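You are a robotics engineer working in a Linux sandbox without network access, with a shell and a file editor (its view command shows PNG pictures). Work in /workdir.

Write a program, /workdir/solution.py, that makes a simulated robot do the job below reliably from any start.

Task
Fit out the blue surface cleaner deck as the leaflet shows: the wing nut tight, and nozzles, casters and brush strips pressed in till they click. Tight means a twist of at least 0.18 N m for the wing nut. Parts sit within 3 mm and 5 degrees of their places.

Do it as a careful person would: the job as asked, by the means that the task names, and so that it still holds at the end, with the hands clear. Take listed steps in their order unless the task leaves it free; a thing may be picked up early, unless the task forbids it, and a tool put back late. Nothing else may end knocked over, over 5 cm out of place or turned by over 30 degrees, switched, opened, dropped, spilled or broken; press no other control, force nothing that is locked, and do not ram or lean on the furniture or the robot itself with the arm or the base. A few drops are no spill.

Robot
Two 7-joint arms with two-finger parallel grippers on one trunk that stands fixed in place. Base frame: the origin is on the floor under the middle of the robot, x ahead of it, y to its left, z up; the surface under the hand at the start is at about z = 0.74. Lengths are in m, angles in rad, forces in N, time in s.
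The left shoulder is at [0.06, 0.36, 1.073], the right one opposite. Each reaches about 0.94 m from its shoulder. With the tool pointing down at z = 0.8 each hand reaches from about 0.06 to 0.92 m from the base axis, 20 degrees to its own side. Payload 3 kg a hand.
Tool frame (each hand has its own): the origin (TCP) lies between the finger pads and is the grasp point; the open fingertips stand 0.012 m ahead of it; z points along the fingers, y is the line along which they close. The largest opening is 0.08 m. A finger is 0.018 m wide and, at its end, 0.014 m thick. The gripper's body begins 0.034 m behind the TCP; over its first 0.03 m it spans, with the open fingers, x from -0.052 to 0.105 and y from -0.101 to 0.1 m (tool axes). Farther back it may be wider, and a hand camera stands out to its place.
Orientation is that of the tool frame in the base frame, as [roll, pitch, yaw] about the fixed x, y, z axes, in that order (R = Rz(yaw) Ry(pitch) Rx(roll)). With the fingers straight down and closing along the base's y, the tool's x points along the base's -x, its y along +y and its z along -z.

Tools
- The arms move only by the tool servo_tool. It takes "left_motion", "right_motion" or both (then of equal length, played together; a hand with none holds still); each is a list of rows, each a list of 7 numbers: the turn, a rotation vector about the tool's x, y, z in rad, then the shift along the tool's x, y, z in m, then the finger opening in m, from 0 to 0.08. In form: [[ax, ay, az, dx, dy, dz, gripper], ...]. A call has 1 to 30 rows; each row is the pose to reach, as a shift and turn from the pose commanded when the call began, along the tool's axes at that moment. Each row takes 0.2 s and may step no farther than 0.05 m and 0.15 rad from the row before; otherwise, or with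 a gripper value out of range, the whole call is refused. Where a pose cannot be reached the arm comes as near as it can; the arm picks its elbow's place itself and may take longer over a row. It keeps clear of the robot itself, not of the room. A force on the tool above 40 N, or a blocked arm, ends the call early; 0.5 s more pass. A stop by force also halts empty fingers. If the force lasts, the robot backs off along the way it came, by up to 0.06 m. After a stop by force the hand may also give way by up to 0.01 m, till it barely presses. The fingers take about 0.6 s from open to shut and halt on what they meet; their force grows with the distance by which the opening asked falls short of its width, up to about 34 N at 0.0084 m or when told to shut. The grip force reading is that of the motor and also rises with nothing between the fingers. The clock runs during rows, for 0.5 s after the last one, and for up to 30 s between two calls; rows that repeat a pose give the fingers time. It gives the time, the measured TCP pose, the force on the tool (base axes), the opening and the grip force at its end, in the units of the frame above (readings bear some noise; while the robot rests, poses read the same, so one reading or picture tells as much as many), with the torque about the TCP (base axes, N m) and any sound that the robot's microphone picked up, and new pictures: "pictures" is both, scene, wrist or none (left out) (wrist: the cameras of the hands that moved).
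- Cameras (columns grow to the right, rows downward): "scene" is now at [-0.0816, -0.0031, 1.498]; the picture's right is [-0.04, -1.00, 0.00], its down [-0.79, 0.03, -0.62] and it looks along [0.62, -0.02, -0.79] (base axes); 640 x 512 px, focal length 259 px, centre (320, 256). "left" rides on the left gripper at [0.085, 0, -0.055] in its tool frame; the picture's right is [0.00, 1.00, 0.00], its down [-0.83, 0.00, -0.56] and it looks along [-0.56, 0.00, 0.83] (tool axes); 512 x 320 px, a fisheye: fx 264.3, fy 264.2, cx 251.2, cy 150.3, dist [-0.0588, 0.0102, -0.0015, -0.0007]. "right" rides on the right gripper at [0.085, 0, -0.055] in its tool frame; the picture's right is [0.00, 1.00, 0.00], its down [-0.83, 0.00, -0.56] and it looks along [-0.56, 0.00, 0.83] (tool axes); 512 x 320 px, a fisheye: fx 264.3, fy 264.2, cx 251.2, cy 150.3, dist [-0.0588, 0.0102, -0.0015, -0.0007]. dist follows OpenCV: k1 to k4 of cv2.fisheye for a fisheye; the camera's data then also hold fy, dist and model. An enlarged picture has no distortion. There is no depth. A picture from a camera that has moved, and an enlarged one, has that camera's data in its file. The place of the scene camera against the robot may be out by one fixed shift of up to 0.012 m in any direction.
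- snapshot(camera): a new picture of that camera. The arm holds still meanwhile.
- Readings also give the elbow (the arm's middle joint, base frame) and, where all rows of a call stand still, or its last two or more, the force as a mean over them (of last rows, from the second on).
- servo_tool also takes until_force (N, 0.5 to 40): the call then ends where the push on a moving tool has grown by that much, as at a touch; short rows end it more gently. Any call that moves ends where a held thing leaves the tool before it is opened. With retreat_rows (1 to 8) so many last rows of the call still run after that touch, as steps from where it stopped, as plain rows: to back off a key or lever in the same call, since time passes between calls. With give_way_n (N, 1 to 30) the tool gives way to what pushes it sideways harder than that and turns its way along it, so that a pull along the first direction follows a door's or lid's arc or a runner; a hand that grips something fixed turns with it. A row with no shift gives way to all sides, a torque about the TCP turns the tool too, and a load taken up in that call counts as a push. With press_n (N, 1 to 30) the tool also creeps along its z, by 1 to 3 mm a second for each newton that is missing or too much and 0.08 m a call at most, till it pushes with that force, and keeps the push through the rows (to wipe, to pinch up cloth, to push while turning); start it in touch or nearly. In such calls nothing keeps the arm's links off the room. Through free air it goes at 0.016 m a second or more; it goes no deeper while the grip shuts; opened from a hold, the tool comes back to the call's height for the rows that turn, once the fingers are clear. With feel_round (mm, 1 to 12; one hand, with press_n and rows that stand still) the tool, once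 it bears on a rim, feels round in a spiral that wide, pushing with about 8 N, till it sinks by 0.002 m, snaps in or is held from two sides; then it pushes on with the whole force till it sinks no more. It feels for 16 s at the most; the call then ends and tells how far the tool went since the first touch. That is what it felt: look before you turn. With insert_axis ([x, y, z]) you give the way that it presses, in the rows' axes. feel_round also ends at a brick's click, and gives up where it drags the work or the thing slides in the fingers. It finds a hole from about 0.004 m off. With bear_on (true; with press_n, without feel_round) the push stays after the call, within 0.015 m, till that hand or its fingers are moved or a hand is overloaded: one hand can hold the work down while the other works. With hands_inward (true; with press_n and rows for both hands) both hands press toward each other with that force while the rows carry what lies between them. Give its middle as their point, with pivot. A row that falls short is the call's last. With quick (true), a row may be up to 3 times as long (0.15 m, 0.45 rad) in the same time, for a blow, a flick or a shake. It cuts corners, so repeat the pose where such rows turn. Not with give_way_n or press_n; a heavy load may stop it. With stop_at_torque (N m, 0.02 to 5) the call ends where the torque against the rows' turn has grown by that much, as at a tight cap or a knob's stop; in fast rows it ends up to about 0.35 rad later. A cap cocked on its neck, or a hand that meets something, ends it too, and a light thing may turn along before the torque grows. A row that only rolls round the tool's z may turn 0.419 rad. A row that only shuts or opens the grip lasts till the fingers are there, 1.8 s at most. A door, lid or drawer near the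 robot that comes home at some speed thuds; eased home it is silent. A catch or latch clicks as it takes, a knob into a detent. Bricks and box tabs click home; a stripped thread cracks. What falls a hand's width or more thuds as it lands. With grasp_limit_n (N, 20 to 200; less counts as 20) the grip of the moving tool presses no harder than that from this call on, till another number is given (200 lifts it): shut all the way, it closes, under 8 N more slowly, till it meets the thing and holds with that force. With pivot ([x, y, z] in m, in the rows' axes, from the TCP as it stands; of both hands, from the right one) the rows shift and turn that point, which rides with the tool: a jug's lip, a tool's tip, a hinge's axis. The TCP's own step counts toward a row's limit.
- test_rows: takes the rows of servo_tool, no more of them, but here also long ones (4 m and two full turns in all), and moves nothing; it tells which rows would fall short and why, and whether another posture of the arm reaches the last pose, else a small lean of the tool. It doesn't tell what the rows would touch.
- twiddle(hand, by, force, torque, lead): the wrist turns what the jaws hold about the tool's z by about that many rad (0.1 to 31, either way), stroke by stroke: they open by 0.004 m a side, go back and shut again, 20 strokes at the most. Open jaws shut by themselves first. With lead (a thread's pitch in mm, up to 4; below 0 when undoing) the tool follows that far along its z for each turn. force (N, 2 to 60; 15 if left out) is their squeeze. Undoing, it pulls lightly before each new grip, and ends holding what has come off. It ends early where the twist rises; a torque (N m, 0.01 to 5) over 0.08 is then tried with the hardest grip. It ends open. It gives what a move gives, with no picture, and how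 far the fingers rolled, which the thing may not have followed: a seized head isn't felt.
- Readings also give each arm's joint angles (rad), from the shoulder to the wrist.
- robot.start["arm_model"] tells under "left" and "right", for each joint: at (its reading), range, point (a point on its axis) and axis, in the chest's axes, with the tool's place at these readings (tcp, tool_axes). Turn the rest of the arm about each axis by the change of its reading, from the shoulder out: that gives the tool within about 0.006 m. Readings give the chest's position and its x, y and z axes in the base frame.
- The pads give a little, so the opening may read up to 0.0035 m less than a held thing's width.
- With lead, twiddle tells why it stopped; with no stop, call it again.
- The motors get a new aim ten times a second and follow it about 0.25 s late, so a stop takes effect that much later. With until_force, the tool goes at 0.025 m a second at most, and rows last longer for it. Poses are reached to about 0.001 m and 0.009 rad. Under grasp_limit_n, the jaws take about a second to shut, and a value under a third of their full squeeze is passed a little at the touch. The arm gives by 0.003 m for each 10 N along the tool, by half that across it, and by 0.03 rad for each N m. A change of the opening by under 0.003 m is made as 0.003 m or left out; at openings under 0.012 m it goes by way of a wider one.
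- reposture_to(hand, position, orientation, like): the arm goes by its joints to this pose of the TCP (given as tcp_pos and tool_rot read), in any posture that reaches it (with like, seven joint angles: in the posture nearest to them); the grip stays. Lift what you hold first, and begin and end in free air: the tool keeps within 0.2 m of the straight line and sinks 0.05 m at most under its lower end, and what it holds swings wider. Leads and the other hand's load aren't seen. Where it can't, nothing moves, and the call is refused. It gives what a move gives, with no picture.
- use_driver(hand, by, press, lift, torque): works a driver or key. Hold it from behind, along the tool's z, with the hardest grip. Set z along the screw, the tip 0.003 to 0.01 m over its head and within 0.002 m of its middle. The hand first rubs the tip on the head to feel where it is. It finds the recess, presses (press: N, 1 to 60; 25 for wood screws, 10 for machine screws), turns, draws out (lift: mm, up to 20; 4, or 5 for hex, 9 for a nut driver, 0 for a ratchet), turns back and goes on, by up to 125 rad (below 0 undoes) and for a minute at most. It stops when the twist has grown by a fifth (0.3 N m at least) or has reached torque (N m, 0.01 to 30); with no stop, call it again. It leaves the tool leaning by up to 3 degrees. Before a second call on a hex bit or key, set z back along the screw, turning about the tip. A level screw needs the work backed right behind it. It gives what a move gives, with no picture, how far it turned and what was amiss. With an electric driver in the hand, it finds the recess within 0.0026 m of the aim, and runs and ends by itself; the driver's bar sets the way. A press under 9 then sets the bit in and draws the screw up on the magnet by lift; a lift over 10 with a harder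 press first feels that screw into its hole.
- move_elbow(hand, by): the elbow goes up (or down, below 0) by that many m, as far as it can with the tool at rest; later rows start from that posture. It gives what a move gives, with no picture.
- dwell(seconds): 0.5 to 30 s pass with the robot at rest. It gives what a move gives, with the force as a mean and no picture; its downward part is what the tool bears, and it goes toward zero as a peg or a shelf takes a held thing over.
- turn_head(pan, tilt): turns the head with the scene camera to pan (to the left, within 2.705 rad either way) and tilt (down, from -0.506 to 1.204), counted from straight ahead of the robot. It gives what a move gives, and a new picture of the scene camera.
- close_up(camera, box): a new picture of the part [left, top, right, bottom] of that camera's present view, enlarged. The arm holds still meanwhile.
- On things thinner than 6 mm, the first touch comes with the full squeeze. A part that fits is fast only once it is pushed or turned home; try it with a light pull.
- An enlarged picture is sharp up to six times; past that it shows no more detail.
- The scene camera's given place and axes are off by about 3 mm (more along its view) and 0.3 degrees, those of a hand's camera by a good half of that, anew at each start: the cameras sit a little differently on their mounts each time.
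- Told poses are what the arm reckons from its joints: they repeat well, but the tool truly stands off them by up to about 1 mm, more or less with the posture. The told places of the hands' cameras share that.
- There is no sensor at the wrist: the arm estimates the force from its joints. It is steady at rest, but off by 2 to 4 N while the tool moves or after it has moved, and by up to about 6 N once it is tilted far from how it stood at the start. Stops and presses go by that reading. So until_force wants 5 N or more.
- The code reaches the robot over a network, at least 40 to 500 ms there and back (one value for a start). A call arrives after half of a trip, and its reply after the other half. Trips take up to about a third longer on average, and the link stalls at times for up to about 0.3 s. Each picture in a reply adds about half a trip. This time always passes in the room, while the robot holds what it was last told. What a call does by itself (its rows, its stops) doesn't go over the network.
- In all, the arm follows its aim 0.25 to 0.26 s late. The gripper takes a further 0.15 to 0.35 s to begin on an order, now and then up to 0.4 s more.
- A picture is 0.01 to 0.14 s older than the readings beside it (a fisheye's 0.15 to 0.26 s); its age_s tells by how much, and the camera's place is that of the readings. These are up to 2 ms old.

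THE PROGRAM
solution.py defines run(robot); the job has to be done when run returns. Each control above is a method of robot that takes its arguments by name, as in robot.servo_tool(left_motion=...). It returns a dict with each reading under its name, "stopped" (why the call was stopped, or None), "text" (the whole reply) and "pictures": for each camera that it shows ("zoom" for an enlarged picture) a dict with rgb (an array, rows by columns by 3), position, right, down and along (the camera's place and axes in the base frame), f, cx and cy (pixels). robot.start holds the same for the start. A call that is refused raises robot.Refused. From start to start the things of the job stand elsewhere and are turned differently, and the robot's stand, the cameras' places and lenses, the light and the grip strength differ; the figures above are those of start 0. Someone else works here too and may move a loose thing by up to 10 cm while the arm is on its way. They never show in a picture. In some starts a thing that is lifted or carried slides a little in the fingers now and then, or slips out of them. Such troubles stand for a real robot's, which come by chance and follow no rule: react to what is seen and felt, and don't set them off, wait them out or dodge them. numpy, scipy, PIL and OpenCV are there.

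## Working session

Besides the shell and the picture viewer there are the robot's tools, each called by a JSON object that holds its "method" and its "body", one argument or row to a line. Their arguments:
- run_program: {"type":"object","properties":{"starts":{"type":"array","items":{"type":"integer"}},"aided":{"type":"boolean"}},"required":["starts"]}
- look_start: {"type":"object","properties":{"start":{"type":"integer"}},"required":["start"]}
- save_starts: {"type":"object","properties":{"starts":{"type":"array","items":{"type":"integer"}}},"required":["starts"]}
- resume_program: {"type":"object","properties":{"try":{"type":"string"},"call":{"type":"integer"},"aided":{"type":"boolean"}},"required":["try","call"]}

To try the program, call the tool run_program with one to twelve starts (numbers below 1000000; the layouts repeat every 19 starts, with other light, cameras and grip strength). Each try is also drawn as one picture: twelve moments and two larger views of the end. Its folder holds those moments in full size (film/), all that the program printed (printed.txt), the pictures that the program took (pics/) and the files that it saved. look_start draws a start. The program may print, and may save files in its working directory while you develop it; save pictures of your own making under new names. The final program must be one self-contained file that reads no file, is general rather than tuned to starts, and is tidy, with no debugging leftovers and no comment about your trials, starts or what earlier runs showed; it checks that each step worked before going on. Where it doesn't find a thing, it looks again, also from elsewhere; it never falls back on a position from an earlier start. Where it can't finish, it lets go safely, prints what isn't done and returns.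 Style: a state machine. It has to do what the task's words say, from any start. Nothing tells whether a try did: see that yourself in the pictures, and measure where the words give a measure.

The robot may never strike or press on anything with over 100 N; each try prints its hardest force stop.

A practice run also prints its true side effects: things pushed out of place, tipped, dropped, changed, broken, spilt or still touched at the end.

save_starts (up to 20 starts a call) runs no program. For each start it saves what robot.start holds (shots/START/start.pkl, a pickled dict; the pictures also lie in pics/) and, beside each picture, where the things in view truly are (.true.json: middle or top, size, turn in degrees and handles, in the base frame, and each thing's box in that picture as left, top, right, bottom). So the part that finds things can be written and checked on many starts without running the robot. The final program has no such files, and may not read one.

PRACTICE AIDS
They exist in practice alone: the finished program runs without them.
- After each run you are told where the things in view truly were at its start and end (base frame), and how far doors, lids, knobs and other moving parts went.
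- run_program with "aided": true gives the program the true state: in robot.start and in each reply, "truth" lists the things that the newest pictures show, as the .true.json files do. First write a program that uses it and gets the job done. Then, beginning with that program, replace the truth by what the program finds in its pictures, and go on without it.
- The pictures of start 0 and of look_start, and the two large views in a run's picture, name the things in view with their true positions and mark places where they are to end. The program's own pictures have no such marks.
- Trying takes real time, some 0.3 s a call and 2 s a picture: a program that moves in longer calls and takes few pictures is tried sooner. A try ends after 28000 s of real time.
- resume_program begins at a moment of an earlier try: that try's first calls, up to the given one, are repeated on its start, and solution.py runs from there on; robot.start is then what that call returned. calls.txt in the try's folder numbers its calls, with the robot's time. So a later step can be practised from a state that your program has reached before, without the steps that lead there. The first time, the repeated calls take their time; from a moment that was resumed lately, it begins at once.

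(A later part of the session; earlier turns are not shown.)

```bash
cd /workdir/dev; cat p7_plan.py
```

```text
# ---------------------------------------------------------------- planning

HOVER = 0.06


def tilt_of(tool):
    return np.arccos(np.clip(-tool[2, 2], -1, 1))


def backed(tool, distance):
    return tool @ shift(z=-distance)


def raised(pose, height):
    return shift(z=height) @ pose


class Visit:
    """A hand at a part: its grip, its pose there, and the pose and posture from which it comes."""

    def __init__(self, hand, grip, tool, opening, hover, joints, cost):
        self.hand, self.grip, self.tool, self.opening = hand, grip, tool, opening
        self.hover, self.joints, self.cost = hover, joints, cost

    @property
    def part(self):
        return self.tool @ inverse(self.grip.pose)


class Handover:
    def __init__(self, giver, taker, cost):
        self.giver, self.taker, self.cost = giver, taker, cost


class Planner:
    """Finds how one part gets to its seat.  The seats are the poses that count as its place.

    Plans keep some room in reserve, which may be used up once the part is held.
    """

    def __init__(self, arms, room, kind, seats, rise, middle, held=False):
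        self.arms, self.room, self.kind, self.seats, self.rise, self.middle = arms, room, kind, seats, rise, middle
        self.shape, self.postures, self.settings = SHAPES[kind], {}, {}
        self.slack, self.margin = (2 * MM, 0.04) if held else (0, 0.14)
        fitting = [grip for grip in GRIPS[kind] if grip.fitting and self.straddles(grip, grip.width + 10 * MM)]
        self.fitting = sorted(fitting, key=lambda grip: grip.awkwardness)

    def easiest(self, hand, pose):
        """A few of the least strained postures at the pose, and their strains."""
        key = (hand, *np.round(pose[:3].ravel(), 4) + 0.0)
        if key not in self.postures:
            joints = self.arms[hand].postures(pose, self.margin)
            strain = self.arms[hand].strain(joints)
            best = np.argsort(strain)[:12:2]
            self.postures[key] = joints[best], strain[best]
        return self.postures[key]

    def least_strain(self, hand, pose):
        return self.easiest(hand, pose)[1].min(initial=np.inf)

    def posture(self, hand, poses):
        """Strain and posture at the first pose, from which the arm can follow on through the others."""
        arm = self.arms[hand]
        joints, strain = self.easiest(hand, poses[-1])
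        if not len(joints):
            return None
        good = self.room.arm_clear(arm, joints)
        for pose in poses[-2::-1]:
            joints, reached = arm.track(joints, pose, self.margin)
            good &= reached
        if not good.any():
            return None
        strain = np.where(good, np.maximum(strain, arm.strain(joints)), np.inf)
        return strain.min(), joints[strain.argmin()]

    def straddles(self, grip, opening):
        """Whether the pads, and nothing else of the hand, meet the part."""
        local = carry(inverse(grip.pose), self.shape.cloud)
        spot = carry(inverse(grip.pose), grip.spot)
        gaps = hand_gaps(local, opening, grip.width + 1.5 * MM)
        return abs(spot[0]) < 8 * MM and -6 * MM < spot[2] < 10 * MM and gaps[:3].min() > 0 and gaps[3:].min() > 3 * MM

    def picks(self, part, hands=HANDS):
        """The ways to take the part from where it lies, best first."""
        visits, support = [], carry(part, self.shape.corners)[:, 2].min()
        for grip in GRIPS[self.kind]:
            tool = part @ grip.pose
            if tilt_of(tool) > 53 * DEG or abs(tool[2, 1]) > 0.15:
                continue
            tips = carry(tool, hand_corners(grip.width + 8 * MM)[0])[:, 2].min()
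            tool = raised(tool, max(support + 1.2 * MM - tips, 0))
            grip = grip.moved_to(inverse(part) @ tool)
            for play, cost in ((16 * MM, 0), (10 * MM, 0.3), (6 * MM, 1)):
                opening = grip.width + play
                room = self.room.hand_room(tool, opening, grip.width)
                if room > 0 and self.straddles(grip, opening):
                    break
            else:
                continue
            if not all(self.room.hand_room(backed(tool, back), opening) > 0 for back in (0.015, 0.035, HOVER)):
                continue
            cost += grip.cost + (tilt_of(tool) / (45 * DEG)) ** 2
            for hand in hands:
                found = self.posture(hand, [backed(tool, HOVER), tool])
                if found:
                    visits.append(Visit(hand, grip, tool, opening, backed(tool, HOVER), found[1], cost + found[0]))
        return sorted(visits, key=lambda visit: visit.cost)

    def setting(self, hand, grip, part, rise):
        """The visit that sets the part down from above at that pose, if there is room and reach."""
        tool, opening = part @ grip.pose, min(grip.width + 10 * MM, OPEN)
        key = (hand, grip.width, *np.round(tool[:3].ravel(), 4) + 0.0)
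        if key not in self.settings:
            poses = [tool, raised(tool, rise / 2), raised(tool, rise), backed(tool, 0.02), backed(tool, 0.045)]
            clear = all(self.room.hand_room(pose, opening, grip.width) > -self.slack for pose in poses)
            self.settings[key] = clear and self.posture(hand, [raised(tool, rise), backed(tool, 0.045), tool])
        found = self.settings[key]
        return found and Visit(hand, grip, tool, opening, raised(tool, rise), found[1], found[0] + grip.awkwardness)

    def seating(self, hand, grip):
        """The best way to put the part in its place with this grip."""
        if not grip.fitting:
            return None
        strains = [self.least_strain(hand, seat @ grip.pose) for seat in self.seats]
        visits = (self.setting(hand, grip, self.seats[k], self.rise) for k in np.argsort(strains) if strains[k] < np.inf)
        return next(filter(None, visits), None)

    @staticmethod
    def between_hands(giving, taking):
        """The room that two hands on one part leave each other, as one comes and the other goes."""
        room = np.inf
        for moving, still in ((taking, giving), (giving, taking)):
            cloud = carry(inverse(moving.pose) @ still.pose, hand_cloud(round(still.width / MM)))
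            for back in (0, 0.012, 0.03):
                gaps = hand_gaps(cloud + back * Z, moving.width + 9 * MM, moving.width)
                room = min(room, (gaps - MARGINS).min())
                if room <= 0:
                    return room
        return room

    def meeting(self, giver, giving, taking):
        """Where in free air both arms hold the part at ease."""
        taker = OTHER[giver]
        across = unit((backed(taking.pose, 0.2) - backed(giving.pose, 0.2))[:3, 3])
        down = giving.pose[:3, 2] + taking.pose[:3, 2] + 0.01 * giving.pose[:3, 0]
        down = unit(down - across * (down @ across))
        side = self.arms[taker].side * Y
        level = frame(np.column_stack([side, -Z, np.cross(side, -Z)]) @ np.array([across, down, np.cross(across, down)]))
        level = level @ shift(*-(giving.spot + taking.spot) / 2)
        best = None
        for roll, pitch, yaw in itertools.product((0, -25, 25), (0, -25, -50), (0, -35, 35)):
            part = shift(*self.middle) @ turn(Z, yaw * DEG) @ turn(X, roll * DEG) @ turn(Y, pitch * DEG) @ level
            give, take = part @ giving.pose, part @ taking.pose
            gives = self.posture(giver, [give, backed(give, HOVER), give])
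            if not gives or (best and gives[0] >= best.cost):
                continue
            takes = self.posture(taker, [backed(take, HOVER), take])
            if not takes or (best and gives[0] + takes[0] >= best.cost):
                continue
            apart = cKDTree(link_points(self.arms[giver], gives[1])).query(link_points(self.arms[taker], takes[1]))[0]
            if apart.min() > 2.4 * LINK_RADIUS and min(self.room.hand_room(tool, OPEN) for tool in (give, take)) > 0.015:
                best = Handover(Visit(giver, giving, give, giving.width + 9 * MM, give, gives[1], 0),
                                Visit(taker, taking, take, taking.width + 12 * MM, backed(take, HOVER), takes[1], 0),
                                gives[0] + takes[0])
                if best.cost < 0.6:
                    break
        return best

    def handover(self, hand, grip, limit=np.inf):
        """The best way to pass the part to the other hand, in a grip with which that can seat it."""
        options = []
        for taking in self.fitting:
            if taking.awkwardness + 1.5 >= limit or (options and taking.awkwardness + 1.5 > min(options)[0]):
                break
            seating = self.seating(OTHER[hand], taking)
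            room = self.between_hands(grip, taking) if seating and seating.cost + 1.5 < limit else -1
            if room > -self.slack:
                options.append((seating.cost + 1.5 + max(1 - room / (2 * MM), 0), len(options), taking))
        best = None
        for cost, _, taking in sorted(options)[:4]:
            if cost >= limit:
                break
            meeting = self.meeting(hand, grip, taking)
            if meeting and cost + meeting.cost / 2 < limit:
                best, limit = meeting, cost + meeting.cost / 2
                best.cost = limit
        return best

    def onward(self, hand, grip, limit=np.inf):
        """What a hand that holds the part should do with it: seat it or hand it over."""
        seating = self.seating(hand, grip)
        if seating and seating.cost < limit:
            return self.handover(hand, grip, seating.cost - 1) or seating
        return self.handover(hand, grip, limit)

    def best_pick(self, picks, limit=12):
        """The pick that leads to the seat in the easiest way, with the cost of all that."""
        best = None
        for pick in picks[:24]:
            onward = pick.cost < limit and self.onward(pick.hand, pick.grip, limit - pick.cost)
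            if onward:
                best, limit = pick, pick.cost + onward.cost
        return best, limit

    def tight_grip(self, part, grip, knobs):
        """The grip turned and slid by five knobs from -1 to 1 and centred on the part: its room, pose and opening."""
        cloud, spot = carry(part, self.shape.cloud), carry(part, grip.spot)
        yaw, pitch, roll = knobs[:3] * [12, 10, 8] * DEG
        rot = (turn(Z, yaw) @ part @ grip.pose @ turn(Y, pitch) @ turn(X, roll))[:3, :3]
        tool = frame(rot, spot - rot @ [7.5 * knobs[3], 0, 2.5 + 7.5 * knobs[4]] * MM)
        tips = carry(tool, hand_corners(grip.width + 8 * MM)[0])[:, 2].min()
        tool = raised(tool, max(cloud[:, 2].min() + 1.2 * MM - tips, 0))
        local = carry(inverse(tool), cloud)
        between = local[(np.abs(local[:, 0]) < 10 * MM) & (np.abs(local[:, 2] + 11 * MM) < 24 * MM), 1]
        spot = carry(inverse(tool), spot)
        if not len(between) or np.ptp(between) > grip.width + 8 * MM or abs(spot[0]) > 8 * MM or spot[2] > 10.5 * MM:
            return -1, tool, OPEN
        tool, opening = tool @ shift(y=(between.max() + between.min()) / 2), np.ptp(between) + 5 * MM
        own = hand_gaps(carry(inverse(tool), cloud), opening)[3:].min() - 2 * MM
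        return min(own, *(self.room.hand_room(backed(tool, back), opening, grip.width) for back in (0, 0.02))), tool, opening

    def tight_picks(self, part):
        """Less sure ways to take a part from a tight place, those with the most room first."""
        starts, visits, chance = [], [], np.random.default_rng(0)
        for grip in GRIPS[self.kind]:
            tool = part @ grip.pose
            if tilt_of(tool) < 55 * DEG and abs(tool[2, 1]) < 0.15 and min(self.least_strain(hand, tool) for hand in HANDS) < 9:
                for knobs in cuboid((0,), (-0.9, 0, 0.9), (0.7,)):
                    knobs = np.append([0, 0], knobs)
                    starts.append((self.tight_grip(part, grip, knobs)[0], grip, knobs))
        for room, grip, knobs in sorted(starts, key=lambda start: -start[0])[:16]:
            for spread in np.linspace(0.8, 0.1, 60):
                trial = np.clip(knobs + spread * chance.standard_normal(5) * (chance.random(5) < 0.6), -1, 1)
                room, knobs = max((room, knobs), (self.tight_grip(part, grip, trial)[0], trial), key=lambda pair: pair[0])
            _, tool, opening = self.tight_grip(part, grip, knobs)
            if room > 0 and all(self.room.hand_room(backed(tool, back), opening) > 0 for back in (0.04, HOVER)):
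                grip = Grip(inverse(part) @ tool, grip.spot, grip.width, grip.cost, False)
                for hand in HANDS:
                    found = self.posture(hand, [backed(tool, HOVER), tool])
                    if found:
                        cost = found[0] + grip.cost + max(8 - 2 * room / MM, 0)
                        visits.append(Visit(hand, grip, tool, opening, backed(tool, HOVER), found[1], cost))
        return sorted(visits, key=lambda visit: visit.cost)

    def layings(self, hand, grip, rests, spots):
        """The ways to lay the part down, turned from one of these poses, with much room round it."""
        rests = [rest for rest in rests if tilt_of(rest @ grip.pose) < 66 * DEG] + [DOWN @ inverse(grip.pose)]
        for least, spot in itertools.product((0.029, 0.012), spots):
            visits = []
            for rest, yaw in itertools.product(rests[:1], np.arange(12) * 30 * DEG):
                part = turn(Z, yaw) @ rest
                lowest = carry(part, self.shape.corners)[:, 2].min()
                part = shift(*spot - [*carry(part, self.shape.centre)[:2], lowest]) @ part
                if self.room.gap(carry(part, self.shape.cloud[::5])) > least:
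                    visits.append(self.setting(hand, grip, part, 0.05))
            yield from sorted(filter(None, visits), key=lambda visit: visit.cost)[:2]
```

```bash
cd /workdir/dev; cat p8_bench.py
```

```text
# ---------------------------------------------------------------- what is known of the bench

PARTS = {"bearing": 1, "bar": 1, "nut": 1, "nozzle": 2, "caster": 4, "strip": 4}
LOOK_ALIKES = (("block",), ("strip",), ("caster", "bearing"), ("bar", "nut"), ("nozzle",))


def symmetric_turns(period):
    return [turn(Z, k * period * DEG) for k in range(360 // period)]


class Bench:
    """The things on the bench, as far as the pictures have shown them."""

    def __init__(self, rig):
        self.rig, self.things, self.deck = rig, [], None
        self.hints, self.footprint = [], []

    def every(self, *kinds):
        return [thing for thing in self.things if thing.kind in kinds]

    def loose(self, *kinds):
        return [thing for thing in self.every(*kinds or PARTS) if not thing.fitted]

    def lacks(self, *kinds):
        return any(len(self.every(kind)) < PARTS.get(kind, 1) for kind in kinds)

    def add(self, kind, pose):
        thing = Thing(kind, pose)
        self.things.append(thing)
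        self.footprint += [thing.centre[:2]] if kind in PARTS else list(carry(pose, thing.shape.corners)[:, :2])
        return thing

    def forget(self, thing):
        if thing in self.things:
            self.things.remove(thing)

    def room(self, *but):
        return Room(TABLE, [thing.cloud() for thing in self.things if thing not in but])

    def view(self, hand, point, radius, *but):
        """An enlarged picture; it knows what stands in the way."""
        view = self.rig.look(hand, point, radius)
        view.screens = self.rig.screens() + [(thing.shape, thing.pose) for thing in self.things if thing not in but
                                             and (thing.fitted or thing.kind in ("deck", "block", "leaflet"))]
        return view

    def head_view(self, picture, point, radius):
        whole = View(picture, camera_pose(picture))
        zoom = self.rig.enlarge("scene", whole.project(point), radius * whole.scale(point) * np.array([1, 0.8]))
        return View(zoom, whole.pose, self.rig.screens())

    def find_deck(self, pan, tilt):
        """Finds the deck roughly with the head's camera, and the leaflets that stand in a row behind it."""
        picture = self.rig.call("turn_head", pan=pan, tilt=tilt)["pictures"]["scene"]
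        whole, looks = View(picture, camera_pose(picture)), LOOKS["deck"]
        for pixel, area in whole.blobs(looks.colour, TABLE + looks.mark[2]):
            point = whole.on_level(pixel, TABLE + looks.mark[2])
            if not self.deck and looks.areas[0] / 2 < area < looks.areas[1] and norm(point[:2]) < 1.1:
                view = self.head_view(picture, point, 0.4)
                fit = looks.search(view, view.project(point), [TABLE], 0.06)
                if fit.merit > looks.least:
                    self.deck = self.add("deck", fit.pose)
        for aside in (0, 0.66) if self.deck else ():
            point = self.deck.pose[:3, 3] + [0.29, aside, LOOKS["leaflet"].mark[2]]
            view = self.head_view(picture, point, 0.48)
            fit = LOOKS["leaflet"].search(view, view.project(point), [TABLE], 0.14)
            if fit.merit > LOOKS["leaflet"].least:
                self.add("leaflet", fit.pose)

    def refit(self, thing, views, slack):
        """Fits a known thing anew, and tells whether it showed well enough for that."""
        looks = LOOKS[thing.kind]
        fit = looks.settle(thing.pose, views, slack)
        if fit.merit > looks.least:
            thing.pose = fit.pose
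        return fit.merit > looks.least

    def measure_deck(self, hand):
        """Fits the deck from above.  Its x is to be the long side of the key, and points to the right if it can."""
        deck, looks = self.deck, LOOKS["deck"]
        view = self.view(hand, deck.centre, 0.21)
        fit = looks.search(view, view.project(carry(deck.pose, looks.mark)), [TABLE], 0.03)
        if fit.merit < looks.least:
            raise Setback("the deck does not show from above")
        poses = sorted((fit.pose @ quarter for quarter in symmetric_turns(90)), key=lambda pose: pose[1, 0])
        view = self.view(hand, carry(fit.pose, (0, 0, 0.07)), 0.04, deck)
        fits = [Fit(SHAPES["spindle"], pose, [view], [0.002] * 3 + [3 * MM, 3 * MM, 0.3 * MM], (4, 2, 1, 0.5))
                for pose in poses[:2]]
        deck.pose = poses[int(fits[1].score > fits[0].score + 0.05)]

    def floors(self, view, pixel):
        """The heights of what a thing at that pixel may rest on."""
        floors = [TABLE]
        for thing in self.every("block", "deck"):
            height, half = (22, (70, 110)) if thing.kind == "block" else (DECK_FLOOR, (120, 120))
            local = carry(inverse(thing.pose), view.on_level(pixel, TABLE + (height + 12) * MM))
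            if np.all(np.abs(local[:2]) < np.array(half) * MM):
                floors.append(TABLE + height * MM)
        return floors

    def plausible(self, kind, fit):
        """Whether a fit is good, and leaves the deck and the other things their room."""
        shape = SHAPES[kind]
        if fit.merit < LOOKS[kind].least or fit.seen < (0.7 if shape.radius > 0.06 else 0.4):
            return False
        if kind == "strip" and LOOKS[kind].spill(fit.pose, fit.matches[0].view) > 0.2:
            return False
        for thing in self.things:
            if thing.kind != "clutter":
                local = carry(inverse(thing.pose) @ fit.pose, shape.cloud[::len(shape.cloud) // 300 + 1])
                inside = np.any([solid.holds(local, 1.5 * MM * (-1 if thing.kind == kind else 1)) for solid in thing.shape.solids], axis=0)
                if inside.mean() > (0.2 if thing.kind in ("block", kind) else 0.04):
                    return False
        return True

    def identify(self, hand, wide, pixel, kinds):
        """Tells what a patch of colour belongs to, from enlarged pictures of it."""
        point, floors, found = wide.on_level(pixel, TABLE + 0.015), self.floors(wide, pixel), []
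        close = self.view(hand, point, 0.055) if kinds[-1] in ("bearing", "nut", "nozzle") else None
        for kind in kinds:
            looks, shape = LOOKS[kind], SHAPES[kind]
            if shape.radius < 0.06:
                fit = looks.search(close, close.project(point), floors, 0.016)
            else:
                fit = looks.search(wide, pixel, floors, 0.012 if close else 0.06)
                if fit.merit > 0.7 * looks.least:
                    view = self.view(hand, carry(fit.pose, shape.centre), shape.radius + 0.025)
                    view.known = wide.known
                    fit = looks.search(view, view.project(carry(fit.pose, looks.mark)), floors, 0.012 if close else 0.035)
            if self.plausible(kind, fit):
                found.append((fit.merit - looks.least, kind, fit.pose))
            elif fit.merit > 0.7 * looks.least and all(norm(point - hint) > 0.06 for hint in self.hints):
                self.hints.append(point)
        if found:
            self.add(*max(found, key=lambda option: option[0])[1:])

    def peer(self, hand, point, kind):
        """Looks for a part by its outline alone, for in deep shade its colour does not show."""
        view = self.view(hand, point, 0.1)
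        fit = LOOKS[kind].search(view, view.project(point), [TABLE], 0.08)
        if self.plausible(kind, fit):
            self.add(kind, fit.pose)

    def unexplained(self, view, colour, areas):
        """The middle pixels of the patches of a colour that belong to nothing known."""
        known = [(thing.shape, thing.pose) for thing in self.things if thing.kind == "leaflet" or colour == "white"
                 or thing.kind in LOOKS and LOOKS[thing.kind].colour == colour]
        skip = np.any([view.outline(shape, pose, 7 * MM) for shape, pose in known + self.rig.screens()], axis=0)
        for thing in self.every("deck", "block") if colour == "black" else ():
            skip |= view.outline(thing.shape, thing.pose, 12 * MM)
        for pixel, area in view.blobs(colour, TABLE + 0.015, skip):
            point = view.on_level(pixel, TABLE + 0.015)
            if areas[0] < area < areas[1] and np.all(np.abs(point - self.deck.centre - 0.05 * X)[:2] < (0.3, 0.6)):
                yield pixel

    def notice(self, hand):
        """Brings the list of things up to date with all that a hand camera shows."""
        wide = self.view(hand, carry(self.rig.camera(hand), 0.3 * Z), 1)
        for leaflet in self.every("leaflet"):
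            self.refit(leaflet, [wide], 0.016)
        for thing in self.loose(*PARTS, "block"):
            share, count = LOOKS[thing.kind].paint_share(thing.pose, wide)
            if count > len(thing.shape.paint) / 4 and share < 0.1:
                looks = LOOKS[thing.kind]
                fit = looks.settle(thing.pose, [self.view(hand, thing.centre, thing.shape.radius + 0.03)], 6 * MM)
                if fit.seen > 0.7 and fit.merit < 0.7 * looks.least:
                    self.forget(thing)
        for kinds in LOOK_ALIKES:
            tried = []
            areas = min(LOOKS[kind].areas[0] for kind in kinds), max(LOOKS[kind].areas[1] for kind in kinds)
            while len(tried) < 12 and self.lacks(*kinds):
                wide.known = [(thing.shape, thing.pose) for thing in self.things]
                fresh = [pixel for pixel in self.unexplained(wide, LOOKS[kinds[0]].colour, areas)
                         if all(norm(pixel - old) > 6 for old in tried)]
                if not fresh:
                    break
                tried.append(fresh[0])
                self.identify(hand, wide, fresh[0], kinds)
        for pixel in self.unexplained(wide, "white", (600 * MM ** 2, 4000 * MM ** 2)):
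            point = wide.on_level(pixel, TABLE + 0.015)
            if self.room().gap(point[None], 0.06) > 0.04:
                self.things.append(Thing("clutter", shift(*point[:2], TABLE)))

    def free_spots(self, hand, away):
        """Places on the bench, among the things that were found on it, the roomiest and handiest first."""
        hull = ConvexHull(self.footprint)
        grid = cuboid(*(np.arange(low, high, 0.01) for low, high in zip(hull.min_bound, hull.max_bound)), (TABLE,))
        grid = grid[(grid[:, :2] @ hull.equations[:, :2].T + hull.equations[:, 2]).max(axis=1) < -0.015]
        room = np.min([cKDTree(thing.cloud()[:, :2]).query(grid[:, :2])[0] - 0.02 * (thing.kind in ("deck", "leaflet"))
                       for thing in self.things], axis=0)
        merit = (np.minimum(room, 0.08) - 0.08 * norm(grid - [0.5, 0.15 * self.rig.arms[hand].side, TABLE])
                 + np.minimum(norm(grid - away), 0.1))
        spots = []
        for spot in grid[np.argsort(-merit)][:1500]:
            if all(norm(spot - other) > 0.05 for other in spots):
                spots.append(spot)
        return spots[:16]


# ---------------------------------------------------------------- getting about

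GATE = TABLE + 0.24


class Pilot:
    """Takes a hand and its load from place to place, clear of everything."""

    def __init__(self, rig, bench):
        self.rig, self.bench = rig, bench

    def room(self, hand):
        rig, other = self.rig, OTHER[hand]
        clouds = [thing.cloud() for thing in self.bench.things]
        clouds.append(carry(rig.tool(other), hand_cloud(round(rig.width(other) / MM))))
        if other in rig.loads:
            clouds.append(carry(rig.load_pose(other), rig.loads[other].thing.shape.cloud))
        return Room(TABLE, clouds)

    def clearance(self, hand, room, tool):
        clearance, load = room.hand_room(tool, self.rig.width(hand)), self.rig.loads.get(hand)
        if load:
            cloud = carry(tool @ inverse(load.grip.pose), load.thing.shape.cloud[::4])
            clearance = min(clearance, room.gap(cloud) - 2 * MM, cloud[:, 2].min() - TABLE)
        return clearance

    def follow(self, hand, room, start, joints, goal):
        """The posture at the end of the straight way to the goal, if that is clear and within reach."""
        distance, angle = gap_between(start, goal)
        count = int(max(distance / 0.02, angle / 0.15)) + 1
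        least = min(self.clearance(hand, room, start), self.clearance(hand, room, goal), 7 * MM) - 1.5 * MM
        for k in range(1, count + 1):
            tool = blend(start, goal, k / count)
            (joints,), (reached,) = self.rig.arms[hand].track(joints[None], tool, -0.02)
            if not reached or self.clearance(hand, room, tool) < least:
                return None
        return joints

    def gates(self, hand, room, pose, joints):
        """Ways from the pose out into free air: the poses on the way, and the posture at the last one."""
        home = unit((self.rig.arms[hand].shoulder - pose[:3, 3]) * [1, 1, 0])
        for higher, back, pull in itertools.product((0, 0.08), (0, 0.08), (0, 0.06, 0.13, 0.22)):
            corner = backed(pose, back)
            gate = shift(*pull * home) @ raised(corner, max(GATE - corner[2, 3], 0) + higher)
            posture = self.follow(hand, room, pose, joints, corner)
            if posture is not None and self.clearance(hand, room, gate) > 0.018:
                posture = self.follow(hand, room, corner, posture, gate)
                if posture is not None:
                    yield [corner, gate][not back:], posture

    def swing_clear(self, hand, room, start, end):
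        """Whether the arm can go from one posture to the other by its joints."""
        arm, other = self.rig.arms[hand], OTHER[hand]
        postures = np.linspace(start, end, int(np.abs(end - start).max() / 0.07) + 2)
        tools = arm.chain(postures)[2]
        apart = cKDTree(link_points(self.rig.arms[other], self.rig.joints(other))).query(link_points(arm, postures))[0]
        return (tools[:, 2, 3].min() > GATE - 0.07 and apart.min() > min(2 * LINK_RADIUS, apart[[0, -1]].min() - 0.01)
                and room.arm_clear(arm, postures[1:-1]).all()
                and all(self.clearance(hand, room, tool) > 0.012 for tool in tools))

    def rest(self, hand):
        """The pose and posture in which an arm waits, out of the other's way."""
        arm = self.rig.arms[hand]
        pose = shift(0.38, 0.55 * arm.side, TABLE + 0.34) @ DOWN
        postures = arm.postures(pose)
        return pose, postures[arm.strain(postures).argmin()]

    def travel(self, hand, pose, joints, short=0.15):
        rig, arm = self.rig, self.rig.arms[hand]
        if not rig.loads.get(OTHER[hand]) and norm(pose[:3, 3] - self.rest(hand)[0][:3, 3]) > MM:
            self.park(OTHER[hand])
        room, here, now = self.room(hand), rig.tool(hand), rig.joints(hand)
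        if gap_between(here, pose)[0] < short:
            posture = self.follow(hand, room, here, now, pose)
            if posture is not None and np.abs(posture - joints).max() < 0.5:
                return rig.glide(hand, pose)
        outs, ins = list(self.gates(hand, room, here, now)), list(self.gates(hand, room, pose, joints))
        pairs = sorted(itertools.product(range(len(outs)), range(len(ins))), key=sum)
        ready = self.rest(hand)[1]
        for vias, (a, b) in itertools.product(([], [ready], [ready * [0, 1, 1, 1, 1, 1, 1]]), pairs[:30]):
            (way_out, first), (way_in, last) = outs[a], ins[b]
            postures = [first, *vias, last]
            if all(self.swing_clear(hand, room, *ends) for ends in zip(postures, postures[1:])):
                if gap_between(here, way_out[-1])[0] > 5 * MM:
                    rig.glide(hand, *way_out)
                for via in vias:
                    rig.swing_to(hand, arm.chain(via)[2], via)
                rig.swing_to(hand, way_in[-1], last)
                return rig.glide(hand, *way_in[-2::-1], pose)
        raise Setback(f"the {hand} arm finds no clear way")

    def park(self, hand):
        pose, joints = self.rest(hand)
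        if gap_between(self.rig.tool(hand), pose)[0] > 0.03:
            self.travel(hand, pose, joints)

    def aim(self, point, eye):
        """Brings the camera of a free hand to about that eye, looking at the point; tells which hand it is."""
        rig, room, options = self.rig, self.bench.room(), []
        for pull in (0, 0.1, 0.2):
            for hand in (hand for hand in HANDS if hand not in rig.loads):
                arm = rig.arms[hand]
                at = eye + pull * unit((arm.shoulder - eye) * [1, 1, 0])
                for roll in symmetric_turns(30):
                    tool = shift(*at) @ swing(-Z, unit(point - at)) @ roll @ DOWN @ inverse(rig.mount[hand])
                    postures = arm.postures(tool)
                    if len(postures) and room.hand_room(tool, OPEN) > 0.012:
                        costs = arm.strain(postures) + 0.05 * np.sum((postures - rig.joints(hand)) ** 2, axis=1)
                        costs += 99 * ~room.arm_clear(arm, postures) - 1.5 * arm.side * (point - self.bench.deck.centre)[1]
                        options.append((costs.min(), hand, tool, postures[costs.argmin()]))
            for cost, hand, tool, joints in sorted(options, key=lambda option: option[0])[:1]:
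                if cost < 8:
                    self.travel(hand, tool, joints)
                    if rig.opening[hand] < OPEN:
                        rig.stay(hand, opening=OPEN)
                    return hand
        return None
```

```bash
cd /workdir/dev; cat p9_job.py
```

```text
# ---------------------------------------------------------------- the job

PITCH, NUT_TRAVEL = 1 * MM, 6.8 * MM
MOST_SETBACKS = 12


class Step:
    """One part to fit: its seat and its mate in the frame of the thing that takes it.

    It fits again after a turn by period; entry is the height over the seat at which it meets its mate.
    """

    def __init__(self, kind, host, seat, period, entry, mate, mate_pose):
        self.kind, self.host, self.seat, self.period = kind, host, seat, period
        self.entry, self.mate, self.mate_pose = entry * MM, mate, mate_pose
        self.clicks, self.thing = kind in ("nozzle", "caster", "strip"), None


def leaflet_steps(deck):
    """The steps in the leaflet's order; of like parts, those that sit far from the robot come first."""
    far_first = lambda turns, point: sorted(turns, key=lambda pose: -carry(deck @ pose, point)[0])
    steps = [Step(kind, "deck", shift(z=height * MM), period, 89 - height, "spindle", np.eye(4))
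             for kind, height, period in (("bearing", 52, 15), ("bar", 61, 180), ("nut", 77, 15))]
    for end in (shift(0.092), shift(-0.092)):
        steps.append(Step("nozzle", "bar", raised(end, 0.018), 15, 13, "bar end", end))
    for lug in far_first(LUGS, X):
        socket = shift(*carry(lug, X * SOCKET_RADIUS * MM))
        steps.append(Step("caster", "deck", raised(socket, SOCKET_TOP * MM), 360, 18, "socket", socket))
    for quarter in far_first(symmetric_turns(90), X):
        steps.append(Step("strip", "deck", raised(quarter, 0.069), 360, 11, "deck", np.eye(4)))
    return steps


class Job:
    """The state machine.  Each state is a method that does its work, checks it and returns the next state."""

    def __init__(self, robot):
        self.rig = Rig(robot)
        self.bench = Bench(self.rig)
        self.pilot = Pilot(self.rig, self.bench)
        self.steps, self.step, self.setbacks = [], None, 0
        self.thing, self.visit, self.handover, self.aside = None, None, None, False
        self.viewpoints, self.hints_left, self.failed, self.rests = [], 0, [], []

    def run(self, state=None):
        state = state or self.prepare
        while state:
            try:
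                state = state()
            except (Setback, self.rig.robot.Refused) as trouble:
                print(f"{state.__name__}: {trouble}")
                self.setbacks += 1
                state = self.recover if self.setbacks <= MOST_SETBACKS else self.give_up

    # ------------------------------------------------------------ helpers

    @property
    def hand(self):
        """The hand that holds something."""
        return next(iter(self.rig.loads), None)

    def host(self, step):
        return self.bench.deck if step.host == "deck" else next(s.thing for s in self.steps if s.kind == step.host)

    def planner(self, thing, *but):
        step, held = self.step, thing not in self.bench.things
        seats = [self.host(step).pose @ step.seat @ spin for spin in symmetric_turns(step.period)]
        middle = [np.clip(self.bench.deck.centre[0] - 0.06, 0.45, 0.56), 0, GATE]
        return Planner(self.rig.arms, self.bench.room(thing, *but), thing.kind, seats, step.entry + 0.018, middle, held)

    def untried(self, visits):
        """The visits that are unlike those that have failed."""
        return [visit for visit in visits
                if all(np.any(np.greater(gap_between(visit.tool, tool), (8 * MM, 10 * DEG))) for tool in self.failed)]

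    def plan_search(self, *points):
        """Lists what to look at, and from where: these points first, then all the bench, then under the deck."""
        deck = self.bench.deck.pose[:3, 3]
        self.viewpoints, self.hints_left = [(point, point + 0.33 * Z) for point in points], 4
        for ahead, aside in ((-0.13, -0.3), (0.17, -0.3), (-0.12, 0.12), (0.05, 0.36), (0.12, 0.05), (0.03, -0.42)):
            point = deck + [ahead, aside, 0]
            self.viewpoints.append((point, point + 0.42 * Z))
        for angle in np.array([180, -90, 90, -20, 20]) * DEG:
            out, up = (0.34, 0.14) if abs(angle) > 1 else (0.25, 0.27)
            self.viewpoints.append((deck + 0.12 * heading(angle), deck + out * heading(angle) + up * Z))

    def take(self, hand, thing, grip):
        """Shuts the fingers, and checks by their width that they hold the thing."""
        self.rig.stay(hand, opening=0)
        if not -4 * MM < self.rig.width(hand) - grip.width < 3 * MM:
            return False
        self.bench.forget(thing)
        self.rig.loads[hand] = Load(thing, grip.moved_to(inverse(thing.pose) @ self.rig.tool(hand)), self.rig.width(hand))
        return True

    def let_go(self, hand, opening, back=0.045):
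        """Opens the fingers and draws the hand back along them."""
        rig = self.rig
        if hand in rig.loads:
            pose, thing = rig.load_pose(hand), rig.loads.pop(hand).thing
            if not rig.loads:
                thing.pose = pose
                self.bench.things.append(thing)
        rig.stay(hand, opening=opening)
        rig.glide(hand, backed(rig.tool(hand), 0.015), backed(rig.tool(hand), back), step=0.02)

    def measure_load(self, hand, eyes=None):
        """Finds how the part sits between the pads; tells how far it has slid."""
        load, tool, before = self.rig.loads[hand], self.rig.tool(hand), self.rig.load_pose(hand)
        shape = load.thing.shape
        views = [self.bench.view(eye, carry(before, shape.centre), min(shape.radius, 0.09) + 0.012)
                 for eye in eyes or [hand]]
        leeway = [0.03, 0.15, 0.05, 3 * MM, 0.5 * MM, 3 * MM]
        fit = Fit(shape, before, views, leeway, (4, 2, 1, 0.6), tool)
        if fit.score < 0.55:
            for pitch, x, z in itertools.product(np.array([0, -15, 15, -35, 35]) * DEG, *[(0, -5 * MM, 5 * MM)] * 2):
                guess = tool @ shift(x, 0, z) @ turn(Y, pitch) @ inverse(load.grip.pose)
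                trial = Fit(shape, guess, views, leeway, (6, 3, 1.5, 0.6), tool)
                fit = trial if trial.score * min(trial.seen / fit.seen, 1) > fit.score + 0.08 else fit
        if fit.score < 0.25:
            self.aside = True
            raise Setback(f"the {load.thing.kind} does not show as it should in the {hand} hand")
        load.grip = load.grip.moved_to(inverse(fit.pose) @ tool)
        distance, angle = gap_between(before @ shift(*shape.centre), fit.pose @ shift(*shape.centre))
        return distance > 4 * MM or angle > 8 * DEG

    def sight_seat(self, hand, seat):
        """The seat as it shows from the hand that hovers over it."""
        step, host = self.step, self.host(self.step)
        mate, shape = host.pose @ step.mate_pose, SHAPES[step.mate]
        point = carry(seat, SHAPES[step.kind].centre * [1, 1, 0])
        view = self.bench.view(hand, point + 0.012 * Z, 0.1 if step.kind == "strip" else 0.04, host)
        fit = Fit(shape, mate, [view], [0.002, 0.002, 0.005, 3 * MM, 3 * MM, 0.3 * MM], (4, 2, 1, 0.7))
        if fit.score < (0.2 if step.kind == "strip" else 0.35) or sum(match.shown for match in fit.matches) < 60:
            return seat
        change = shift(*(carry(fit.pose @ inverse(mate), point) - point) * [1, 1, 0])
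        if step.kind == "bearing":
            host.pose = change @ host.pose
        return change @ seat

    def height_over(self, hand, seat):
        centre = SHAPES[self.step.kind].centre
        return (carry(self.rig.load_pose(hand), centre) - carry(seat, centre))[2]

    def press(self, hand, force, **options):
        down = self.rig.tool(hand)[:3, :3].T @ -Z
        self.rig.stay(hand, 6, press_n=force, insert_axis=down.tolist(), **options)

    def insert(self, hand, seat):
        """Lowers the part onto its mate and presses it home; tells whether it got there."""
        rig, step, grip, clicks = self.rig, self.step, self.rig.loads[hand].grip, self.rig.clicks
        low = {"nut": NUT_TRAVEL + 2 * MM, "caster": 5 * MM, "nozzle": 6 * MM, "strip": 6 * MM}.get(step.kind, 2 * MM)
        rig.glide(hand, raised(seat, step.entry + 4 * MM) @ grip.pose, step=0.01, rest=2)
        for _ in range(3):
            height = self.height_over(hand, seat)
            rig.glide(hand, raised(rig.tool(hand), -height - 2 * MM), until_force=7)
            if self.height_over(hand, seat) > low:
                self.press(hand, 9)
            if self.height_over(hand, seat) < low:
                break
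            self.press(hand, 10, feel_round=4)
        if self.height_over(hand, seat) > low:
            return False
        for force in (14, 19, 24, 30) if step.clicks else (8,):
            self.press(hand, force)
            if rig.clicks > clicks:
                return self.height_over(hand, seat) < 3 * MM
        return not step.clicks

    def sits(self, hand, thing):
        """Whether a close look shows a fitted part in its place."""
        view = self.bench.view(hand, thing.centre, min(thing.shape.radius, 0.1) + 0.015, thing)
        if thing.kind == "strip":
            return LOOKS["strip"].paint_share(thing.pose, view)[0] > 0.5
        fit = Fit(thing.shape, thing.pose, [view], [0.02, 0.02, 0.1, MM, MM, 3 * MM], (4, 2, 1))
        distance, angle = gap_between(fit.pose, thing.pose)
        if fit.score > 0.3 and distance < 3.5 * MM and thing.kind in ("bar", "nut"):
            thing.pose = thing.pose @ turn(Z, yaw_of(inverse(thing.pose) @ fit.pose))
        return fit.score > 0.3 and distance < 3.5 * MM

    def stroke(self, hand, angle, pace, torque):
        """Takes the nut and turns it on; tells whether the twist grew by that torque."""
        tool, count = self.rig.tool(hand), int(angle / pace) + 1
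        poses = [tool @ turn(Z, a) @ shift(z=PITCH * a / (2 * np.pi)) for a in np.linspace(0, angle, count + 1)]
        stopped = self.rig.play(hand, poses + poses[-1:], 0, stop_at_torque=torque)["stopped"]
        if not 10 * MM < self.rig.width(hand) < 22 * MM or (stopped and "torque" not in stopped):
            self.let_go(hand, 0.052)
            raise Setback("the fingers do not hold the wing nut by its hub")
        return bool(stopped)

    # ------------------------------------------------------------ states

    def prepare(self):
        for hand in HANDS:
            self.rig.calibrate(hand)
        return self.find_deck

    def find_deck(self):
        for hand in HANDS:
            self.pilot.park(hand)
        for pan, tilt in ((0, 0.87), (0.4, 0.8), (-0.4, 0.8), (0, 0.6)):
            if not self.bench.deck:
                self.bench.find_deck(pan, tilt)
        if not self.bench.deck:
            return self.give_up
        above = self.bench.deck.pose[:3, 3] - 0.02 * self.setbacks * X
        hand = self.pilot.aim(self.bench.deck.pose[:3, 3], above + 0.42 * Z)
        if not hand:
            return self.give_up
        self.bench.measure_deck(hand)
        self.steps = leaflet_steps(self.bench.deck.pose)
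        self.bench.notice(hand)
        self.plan_search()
        return self.survey

    def survey(self):
        """Looks over the bench until all parts are found."""
        if not (self.bench.lacks(*PARTS, "block") and self.viewpoints):
            return self.next_step
        self.look_on()
        return self.survey

    def look_on(self):
        bench = self.bench
        bench.hints = [hint for hint in bench.hints if all(norm(hint - thing.cloud()).min() > 0.02 for thing in bench.loose())]
        if bench.hints and len(self.viewpoints) <= 5 and self.hints_left:
            self.hints_left -= 1
            point = bench.hints.pop(0)
            eye = point + 0.3 * Z + 0.1 * unit((point - bench.deck.centre) * [1, 1, 0])
        else:
            point, eye = self.viewpoints.pop(0)
        hand = self.pilot.aim(point, eye)
        if hand:
            bench.notice(hand)
            if eye[2] < TABLE + 0.28 and not bench.every("bearing"):
                bench.peer(hand, point, "bearing")

    def next_step(self):
        self.step = next((step for step in self.steps if not step.thing), None)
        self.setbacks, self.failed, self.viewpoints = 0, [], []
        if not self.step:
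            return self.final_check
        self.plan_search()
        return self.choose

    def search(self):
        """Looks on until a part of the kind that is needed shows."""
        if not self.viewpoints:
            return self.give_up
        self.look_on()
        return self.choose

    def choose(self):
        """Picks the part, the hand and the grip that get it to its seat most easily."""
        things, limit = self.bench.loose(self.step.kind), 12
        if not things:
            return self.search
        self.visit, self.aside = None, False
        for thing in things:
            planner = self.planner(thing)
            pick, limit = planner.best_pick(self.untried(planner.picks(thing.pose)), limit)
            if pick:
                self.thing, self.visit = thing, pick
        return self.pick if self.visit else self.make_room

    def make_room(self):
        """No part of the kind can go to its seat from where it lies: one of them, or what hems it in, is moved."""
        things, self.aside = self.bench.loose(self.step.kind), True
        for find in (Planner.picks, Planner.tight_picks):
            options = [(pick, thing) for thing in things for pick in self.untried(find(self.planner(thing), thing.pose))]
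            if options:
                self.visit, self.thing = min(options, key=lambda option: option[0].cost)
                return self.pick
        return self.give_up

    def pick(self):
        rig, bench, thing, visit, hand = self.rig, self.bench, self.thing, self.visit, self.visit.hand
        self.pilot.travel(hand, visit.hover, visit.joints)
        if rig.opening[hand] < OPEN and bench.room().hand_room(visit.hover, OPEN) > 0:
            rig.stay(hand, opening=OPEN)
        view = bench.view(hand, thing.centre, min(thing.shape.radius, 0.1) + 0.02)
        fit = LOOKS[thing.kind].settle(thing.pose, [view], 6 * MM)
        if fit.score < 0.4 or LOOKS[thing.kind].paint_share(fit.pose, view)[0] < 0.2:
            bench.forget(thing)
            self.plan_search(thing.centre * [1, 1, 0] + TABLE * Z)
            self.look_on()
            raise Setback(f"the {thing.kind} is not where it was")
        thing.pose = fit.pose
        tool, room = thing.pose @ visit.grip.pose, bench.room(thing)
        tool[2, 3] = visit.tool[2, 3]
        if room.hand_room(tool, visit.opening, visit.grip.width) < -1.2 * MM:
            raise Setback(f"there is less room at the {thing.kind} than it seemed")
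        self.failed.append(tool)
        rig.glide(hand, backed(tool, 0.05), backed(tool, 0.022), opening=visit.opening, rest=3)
        if rig.glide(hand, tool, until_force=10) > 2.5 * MM or not self.take(hand, thing, visit.grip):
            self.let_go(hand, visit.opening, HOVER)
            raise Setback(f"the fingers did not get hold of the {thing.kind}")
        self.failed.pop()
        self.rests, tool = [thing.pose], rig.tool(hand)
        up = 0.024 if self.pilot.clearance(hand, room, raised(tool, 0.024)) > 0 else 0.002
        rig.glide(hand, raised(tool, up), raised(backed(tool, HOVER - up), up), step=0.015)
        if self.aside:
            return self.lay_down
        self.measure_load(hand)
        return self.route

    def route(self):
        """Decides what the hand that holds the part does with it."""
        load = self.rig.loads[self.hand]
        onward = self.planner(load.thing).onward(self.hand, load.grip)
        if isinstance(onward, Handover):
            self.handover = onward
            return self.hand_over
        self.visit = onward
        return self.seat if onward else self.lay_down

    def hand_over(self):
        rig, giver, taker = self.rig, self.handover.giver, self.handover.taker
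        load = rig.loads[giver.hand]
        self.pilot.travel(giver.hand, giver.tool, giver.joints)
        if rig.opening[taker.hand] < OPEN:
            rig.stay(taker.hand, opening=OPEN)
        self.pilot.travel(taker.hand, taker.hover, taker.joints)
        if self.measure_load(giver.hand, HANDS) or Planner.between_hands(load.grip, taker.grip) < -3 * MM:
            self.pilot.park(taker.hand)
            raise Setback(f"the {load.thing.kind} has slid in the fingers")
        shape, before = load.thing.shape, rig.load_pose(giver.hand)
        view = self.bench.view(taker.hand, carry(before, shape.centre), shape.radius + 0.012)
        load.thing.pose = Fit(shape, before, [view], [0.02] * 3 + [1.5 * MM] * 3, (3, 1.5, 0.7)).pose
        tool = load.thing.pose @ taker.grip.pose
        rig.glide(taker.hand, backed(tool, 0.03), opening=taker.opening, rest=3)
        if rig.glide(taker.hand, tool, until_force=10) > 2.5 * MM or not self.take(taker.hand, load.thing, taker.grip):
            self.let_go(taker.hand, taker.opening, 0.08)
            self.pilot.park(taker.hand)
            raise Setback(f"the {taker.hand} hand did not get hold of the {load.thing.kind}")
        self.let_go(giver.hand, giver.opening, 0.08)
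        self.pilot.park(giver.hand)
        self.measure_load(taker.hand)
        return self.route

    def lay_down(self):
        """Puts the load on a free spot of the bench, if it can one from which it can be fitted."""
        rig, hand = self.rig, self.hand
        load = rig.loads[hand]
        planner, spots = self.planner(load.thing), self.bench.free_spots(hand, self.rests[0][:3, 3])
        visits = list(itertools.islice(planner.layings(hand, load.grip, self.rests, spots), 12))
        if not visits:
            raise Setback(f"there is no room to lay the {load.thing.kind} down")
        good = (visit for visit in visits if load.thing.kind != self.step.kind
                or planner.best_pick(planner.picks(visit.part), 8)[0])
        visit = next(good, visits[0])
        self.pilot.travel(hand, visit.hover, visit.joints)
        rig.glide(hand, raised(visit.tool, 0.015))
        rig.glide(hand, raised(visit.tool, -0.001), until_force=6)
        self.let_go(hand, visit.opening, HOVER)
        self.bench.forget(load.thing)
        self.plan_search(load.thing.centre * [1, 1, 0] + TABLE * Z)
        self.look_on()
        self.setbacks += 1
        return self.choose

    def seat(self):
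        rig, visit, hand = self.rig, self.visit, self.hand
        thing = rig.loads[hand].thing
        self.pilot.travel(hand, visit.hover, visit.joints)
        if self.measure_load(hand):
            raise Setback(f"the {thing.kind} has slid in the fingers")
        seat = self.sight_seat(hand, visit.part)
        if not self.insert(hand, seat):
            rig.glide(hand, raised(rig.tool(hand), self.step.entry + 0.015 - self.height_over(hand, seat)), until_force=15)
            raise Setback(f"the {thing.kind} did not go home")
        if thing.kind == "nut":
            seat = raised(seat, self.height_over(hand, seat))
        self.let_go(hand, visit.opening)
        thing.pose, thing.fitted = seat, True
        if not self.sits(hand, thing):
            self.bench.forget(thing)
            self.plan_search(self.bench.deck.pose[:3, 3])
            self.look_on()
            raise Setback(f"the {thing.kind} does not show in its place")
        if thing.kind == "nut":
            return self.tighten
        self.step.thing = thing
        print(f"{thing.kind} fitted")
        return self.next_step

    def tighten(self):
        """Turns the wing nut down in half turns until the twist rises, and tries that twist once more."""
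        rig, nut = self.rig, next(thing for thing in self.bench.every("nut") if thing.fitted)
        planner, options = self.planner(nut), []
        for hand, half in itertools.product(HANDS, symmetric_turns(180)):
            grip = half @ shift(z=0.0162) @ DOWN
            found = planner.posture(hand, [backed(nut.pose @ grip, HOVER), nut.pose @ grip])
            if found:
                moves = np.abs(found[1] - rig.joints(hand)).max()
                options.append((found[0] + 0.2 * moves + 3 * (found[1][6] < -1.9), hand, grip, found[1]))
        if not options:
            return self.give_up
        _, hand, grip, joints = min(options, key=lambda option: option[0])
        self.pilot.travel(hand, backed(nut.pose @ grip, HOVER), joints)
        rig.stay(hand, opening=0.052)
        view = self.bench.view(hand, nut.centre, 0.035, nut)
        fits = [Fit(nut.shape, nut.pose @ turn(Z, k * np.pi / 6), [view], [0.005, 0.005, 0.2, 2 * MM, 2 * MM, 0.5 * MM],
                    (4, 2, 1, 0.6)) for k in range(-3, 3)]
        nut.pose = max(fits, key=lambda fit: fit.score).pose
        nut.pose = shift(*nut.pose[:3, 3]) @ turn(Z, yaw_of(nut.pose))
        rig.glide(hand, backed(nut.pose @ grip, 0.025))
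        if rig.glide(hand, nut.pose @ grip, until_force=10) > 2.5 * MM:
            self.let_go(hand, 0.052)
            raise Setback("the fingers do not get round the wing nut")
        for _ in range(24):
            tight = self.stroke(hand, np.clip(rig.joints(hand)[6] + 2.4, 0.6, 4.4), 0.41, 0.5)
            if tight:
                rig.stay(hand, opening=0.022)
                tight = self.stroke(hand, 0.6, 0.08, 0.4)
            nut.pose = rig.tool(hand) @ inverse(grip)
            if tight:
                break
            rig.play(hand, [rig.tool(hand) @ turn(Z, -k * np.pi / 8) for k in range(9)], 0.052)
        self.let_go(hand, 0.052)
        nut.pose = shift(*nut.pose[:2, 3], TABLE + self.step.seat[2, 3]) @ turn(Z, yaw_of(nut.pose))
        if not (tight and self.sits(hand, nut)):
            raise Setback("the wing nut is not down and tight")
        self.sits(hand, self.steps[1].thing)
        self.step.thing = nut
        print("nut fitted and tight")
        return self.next_step

    def recover(self):
        """Takes stock after a setback."""
        rig = self.rig
        for hand, load in list(rig.loads.items()):
            if rig.width(hand) < min(load.width / 2, 4 * MM):
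                below = rig.load_pose(hand)[:3, 3] * [1, 1, 0] + TABLE * Z
                del rig.loads[hand]
                self.plan_search(below)
        if not self.step:
            return self.survey if self.steps else self.find_deck
        if self.step.kind == "nut" and any(nut.fitted for nut in self.bench.every("nut")):
            return self.tighten
        if not self.hand:
            return self.choose
        if self.aside or self.setbacks % 4 == 0:
            return self.lay_down
        self.measure_load(self.hand)
        return self.route

    def final_check(self):
        """Looks at the whole deck once more."""
        deck = self.bench.deck.pose[:3, 3]
        hand = self.pilot.aim(deck, deck + 0.42 * Z)
        view = self.bench.view(hand, self.bench.deck.centre, 0.21)
        for step in self.steps[2:]:
            share, count = LOOKS[step.kind].paint_share(step.thing.pose, view)
            if count > 10 and share < 0.3:
                print(f"a {step.kind} no longer shows in its place")
        return self.finish

    def give_up(self):
        return self.finish

    def finish(self):
        missing = [step.kind for step in self.steps if not step.thing] if self.steps else list(PARTS)
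        print("not done: " + ", ".join(missing) if missing else "all parts are fitted")
        self.setbacks = MOST_SETBACKS
        try:
            for hand in HANDS:
                self.pilot.park(hand)
        except (Setback, self.rig.robot.Refused) as trouble:
            print(trouble)


def run(robot):
    Job(robot).run()
```

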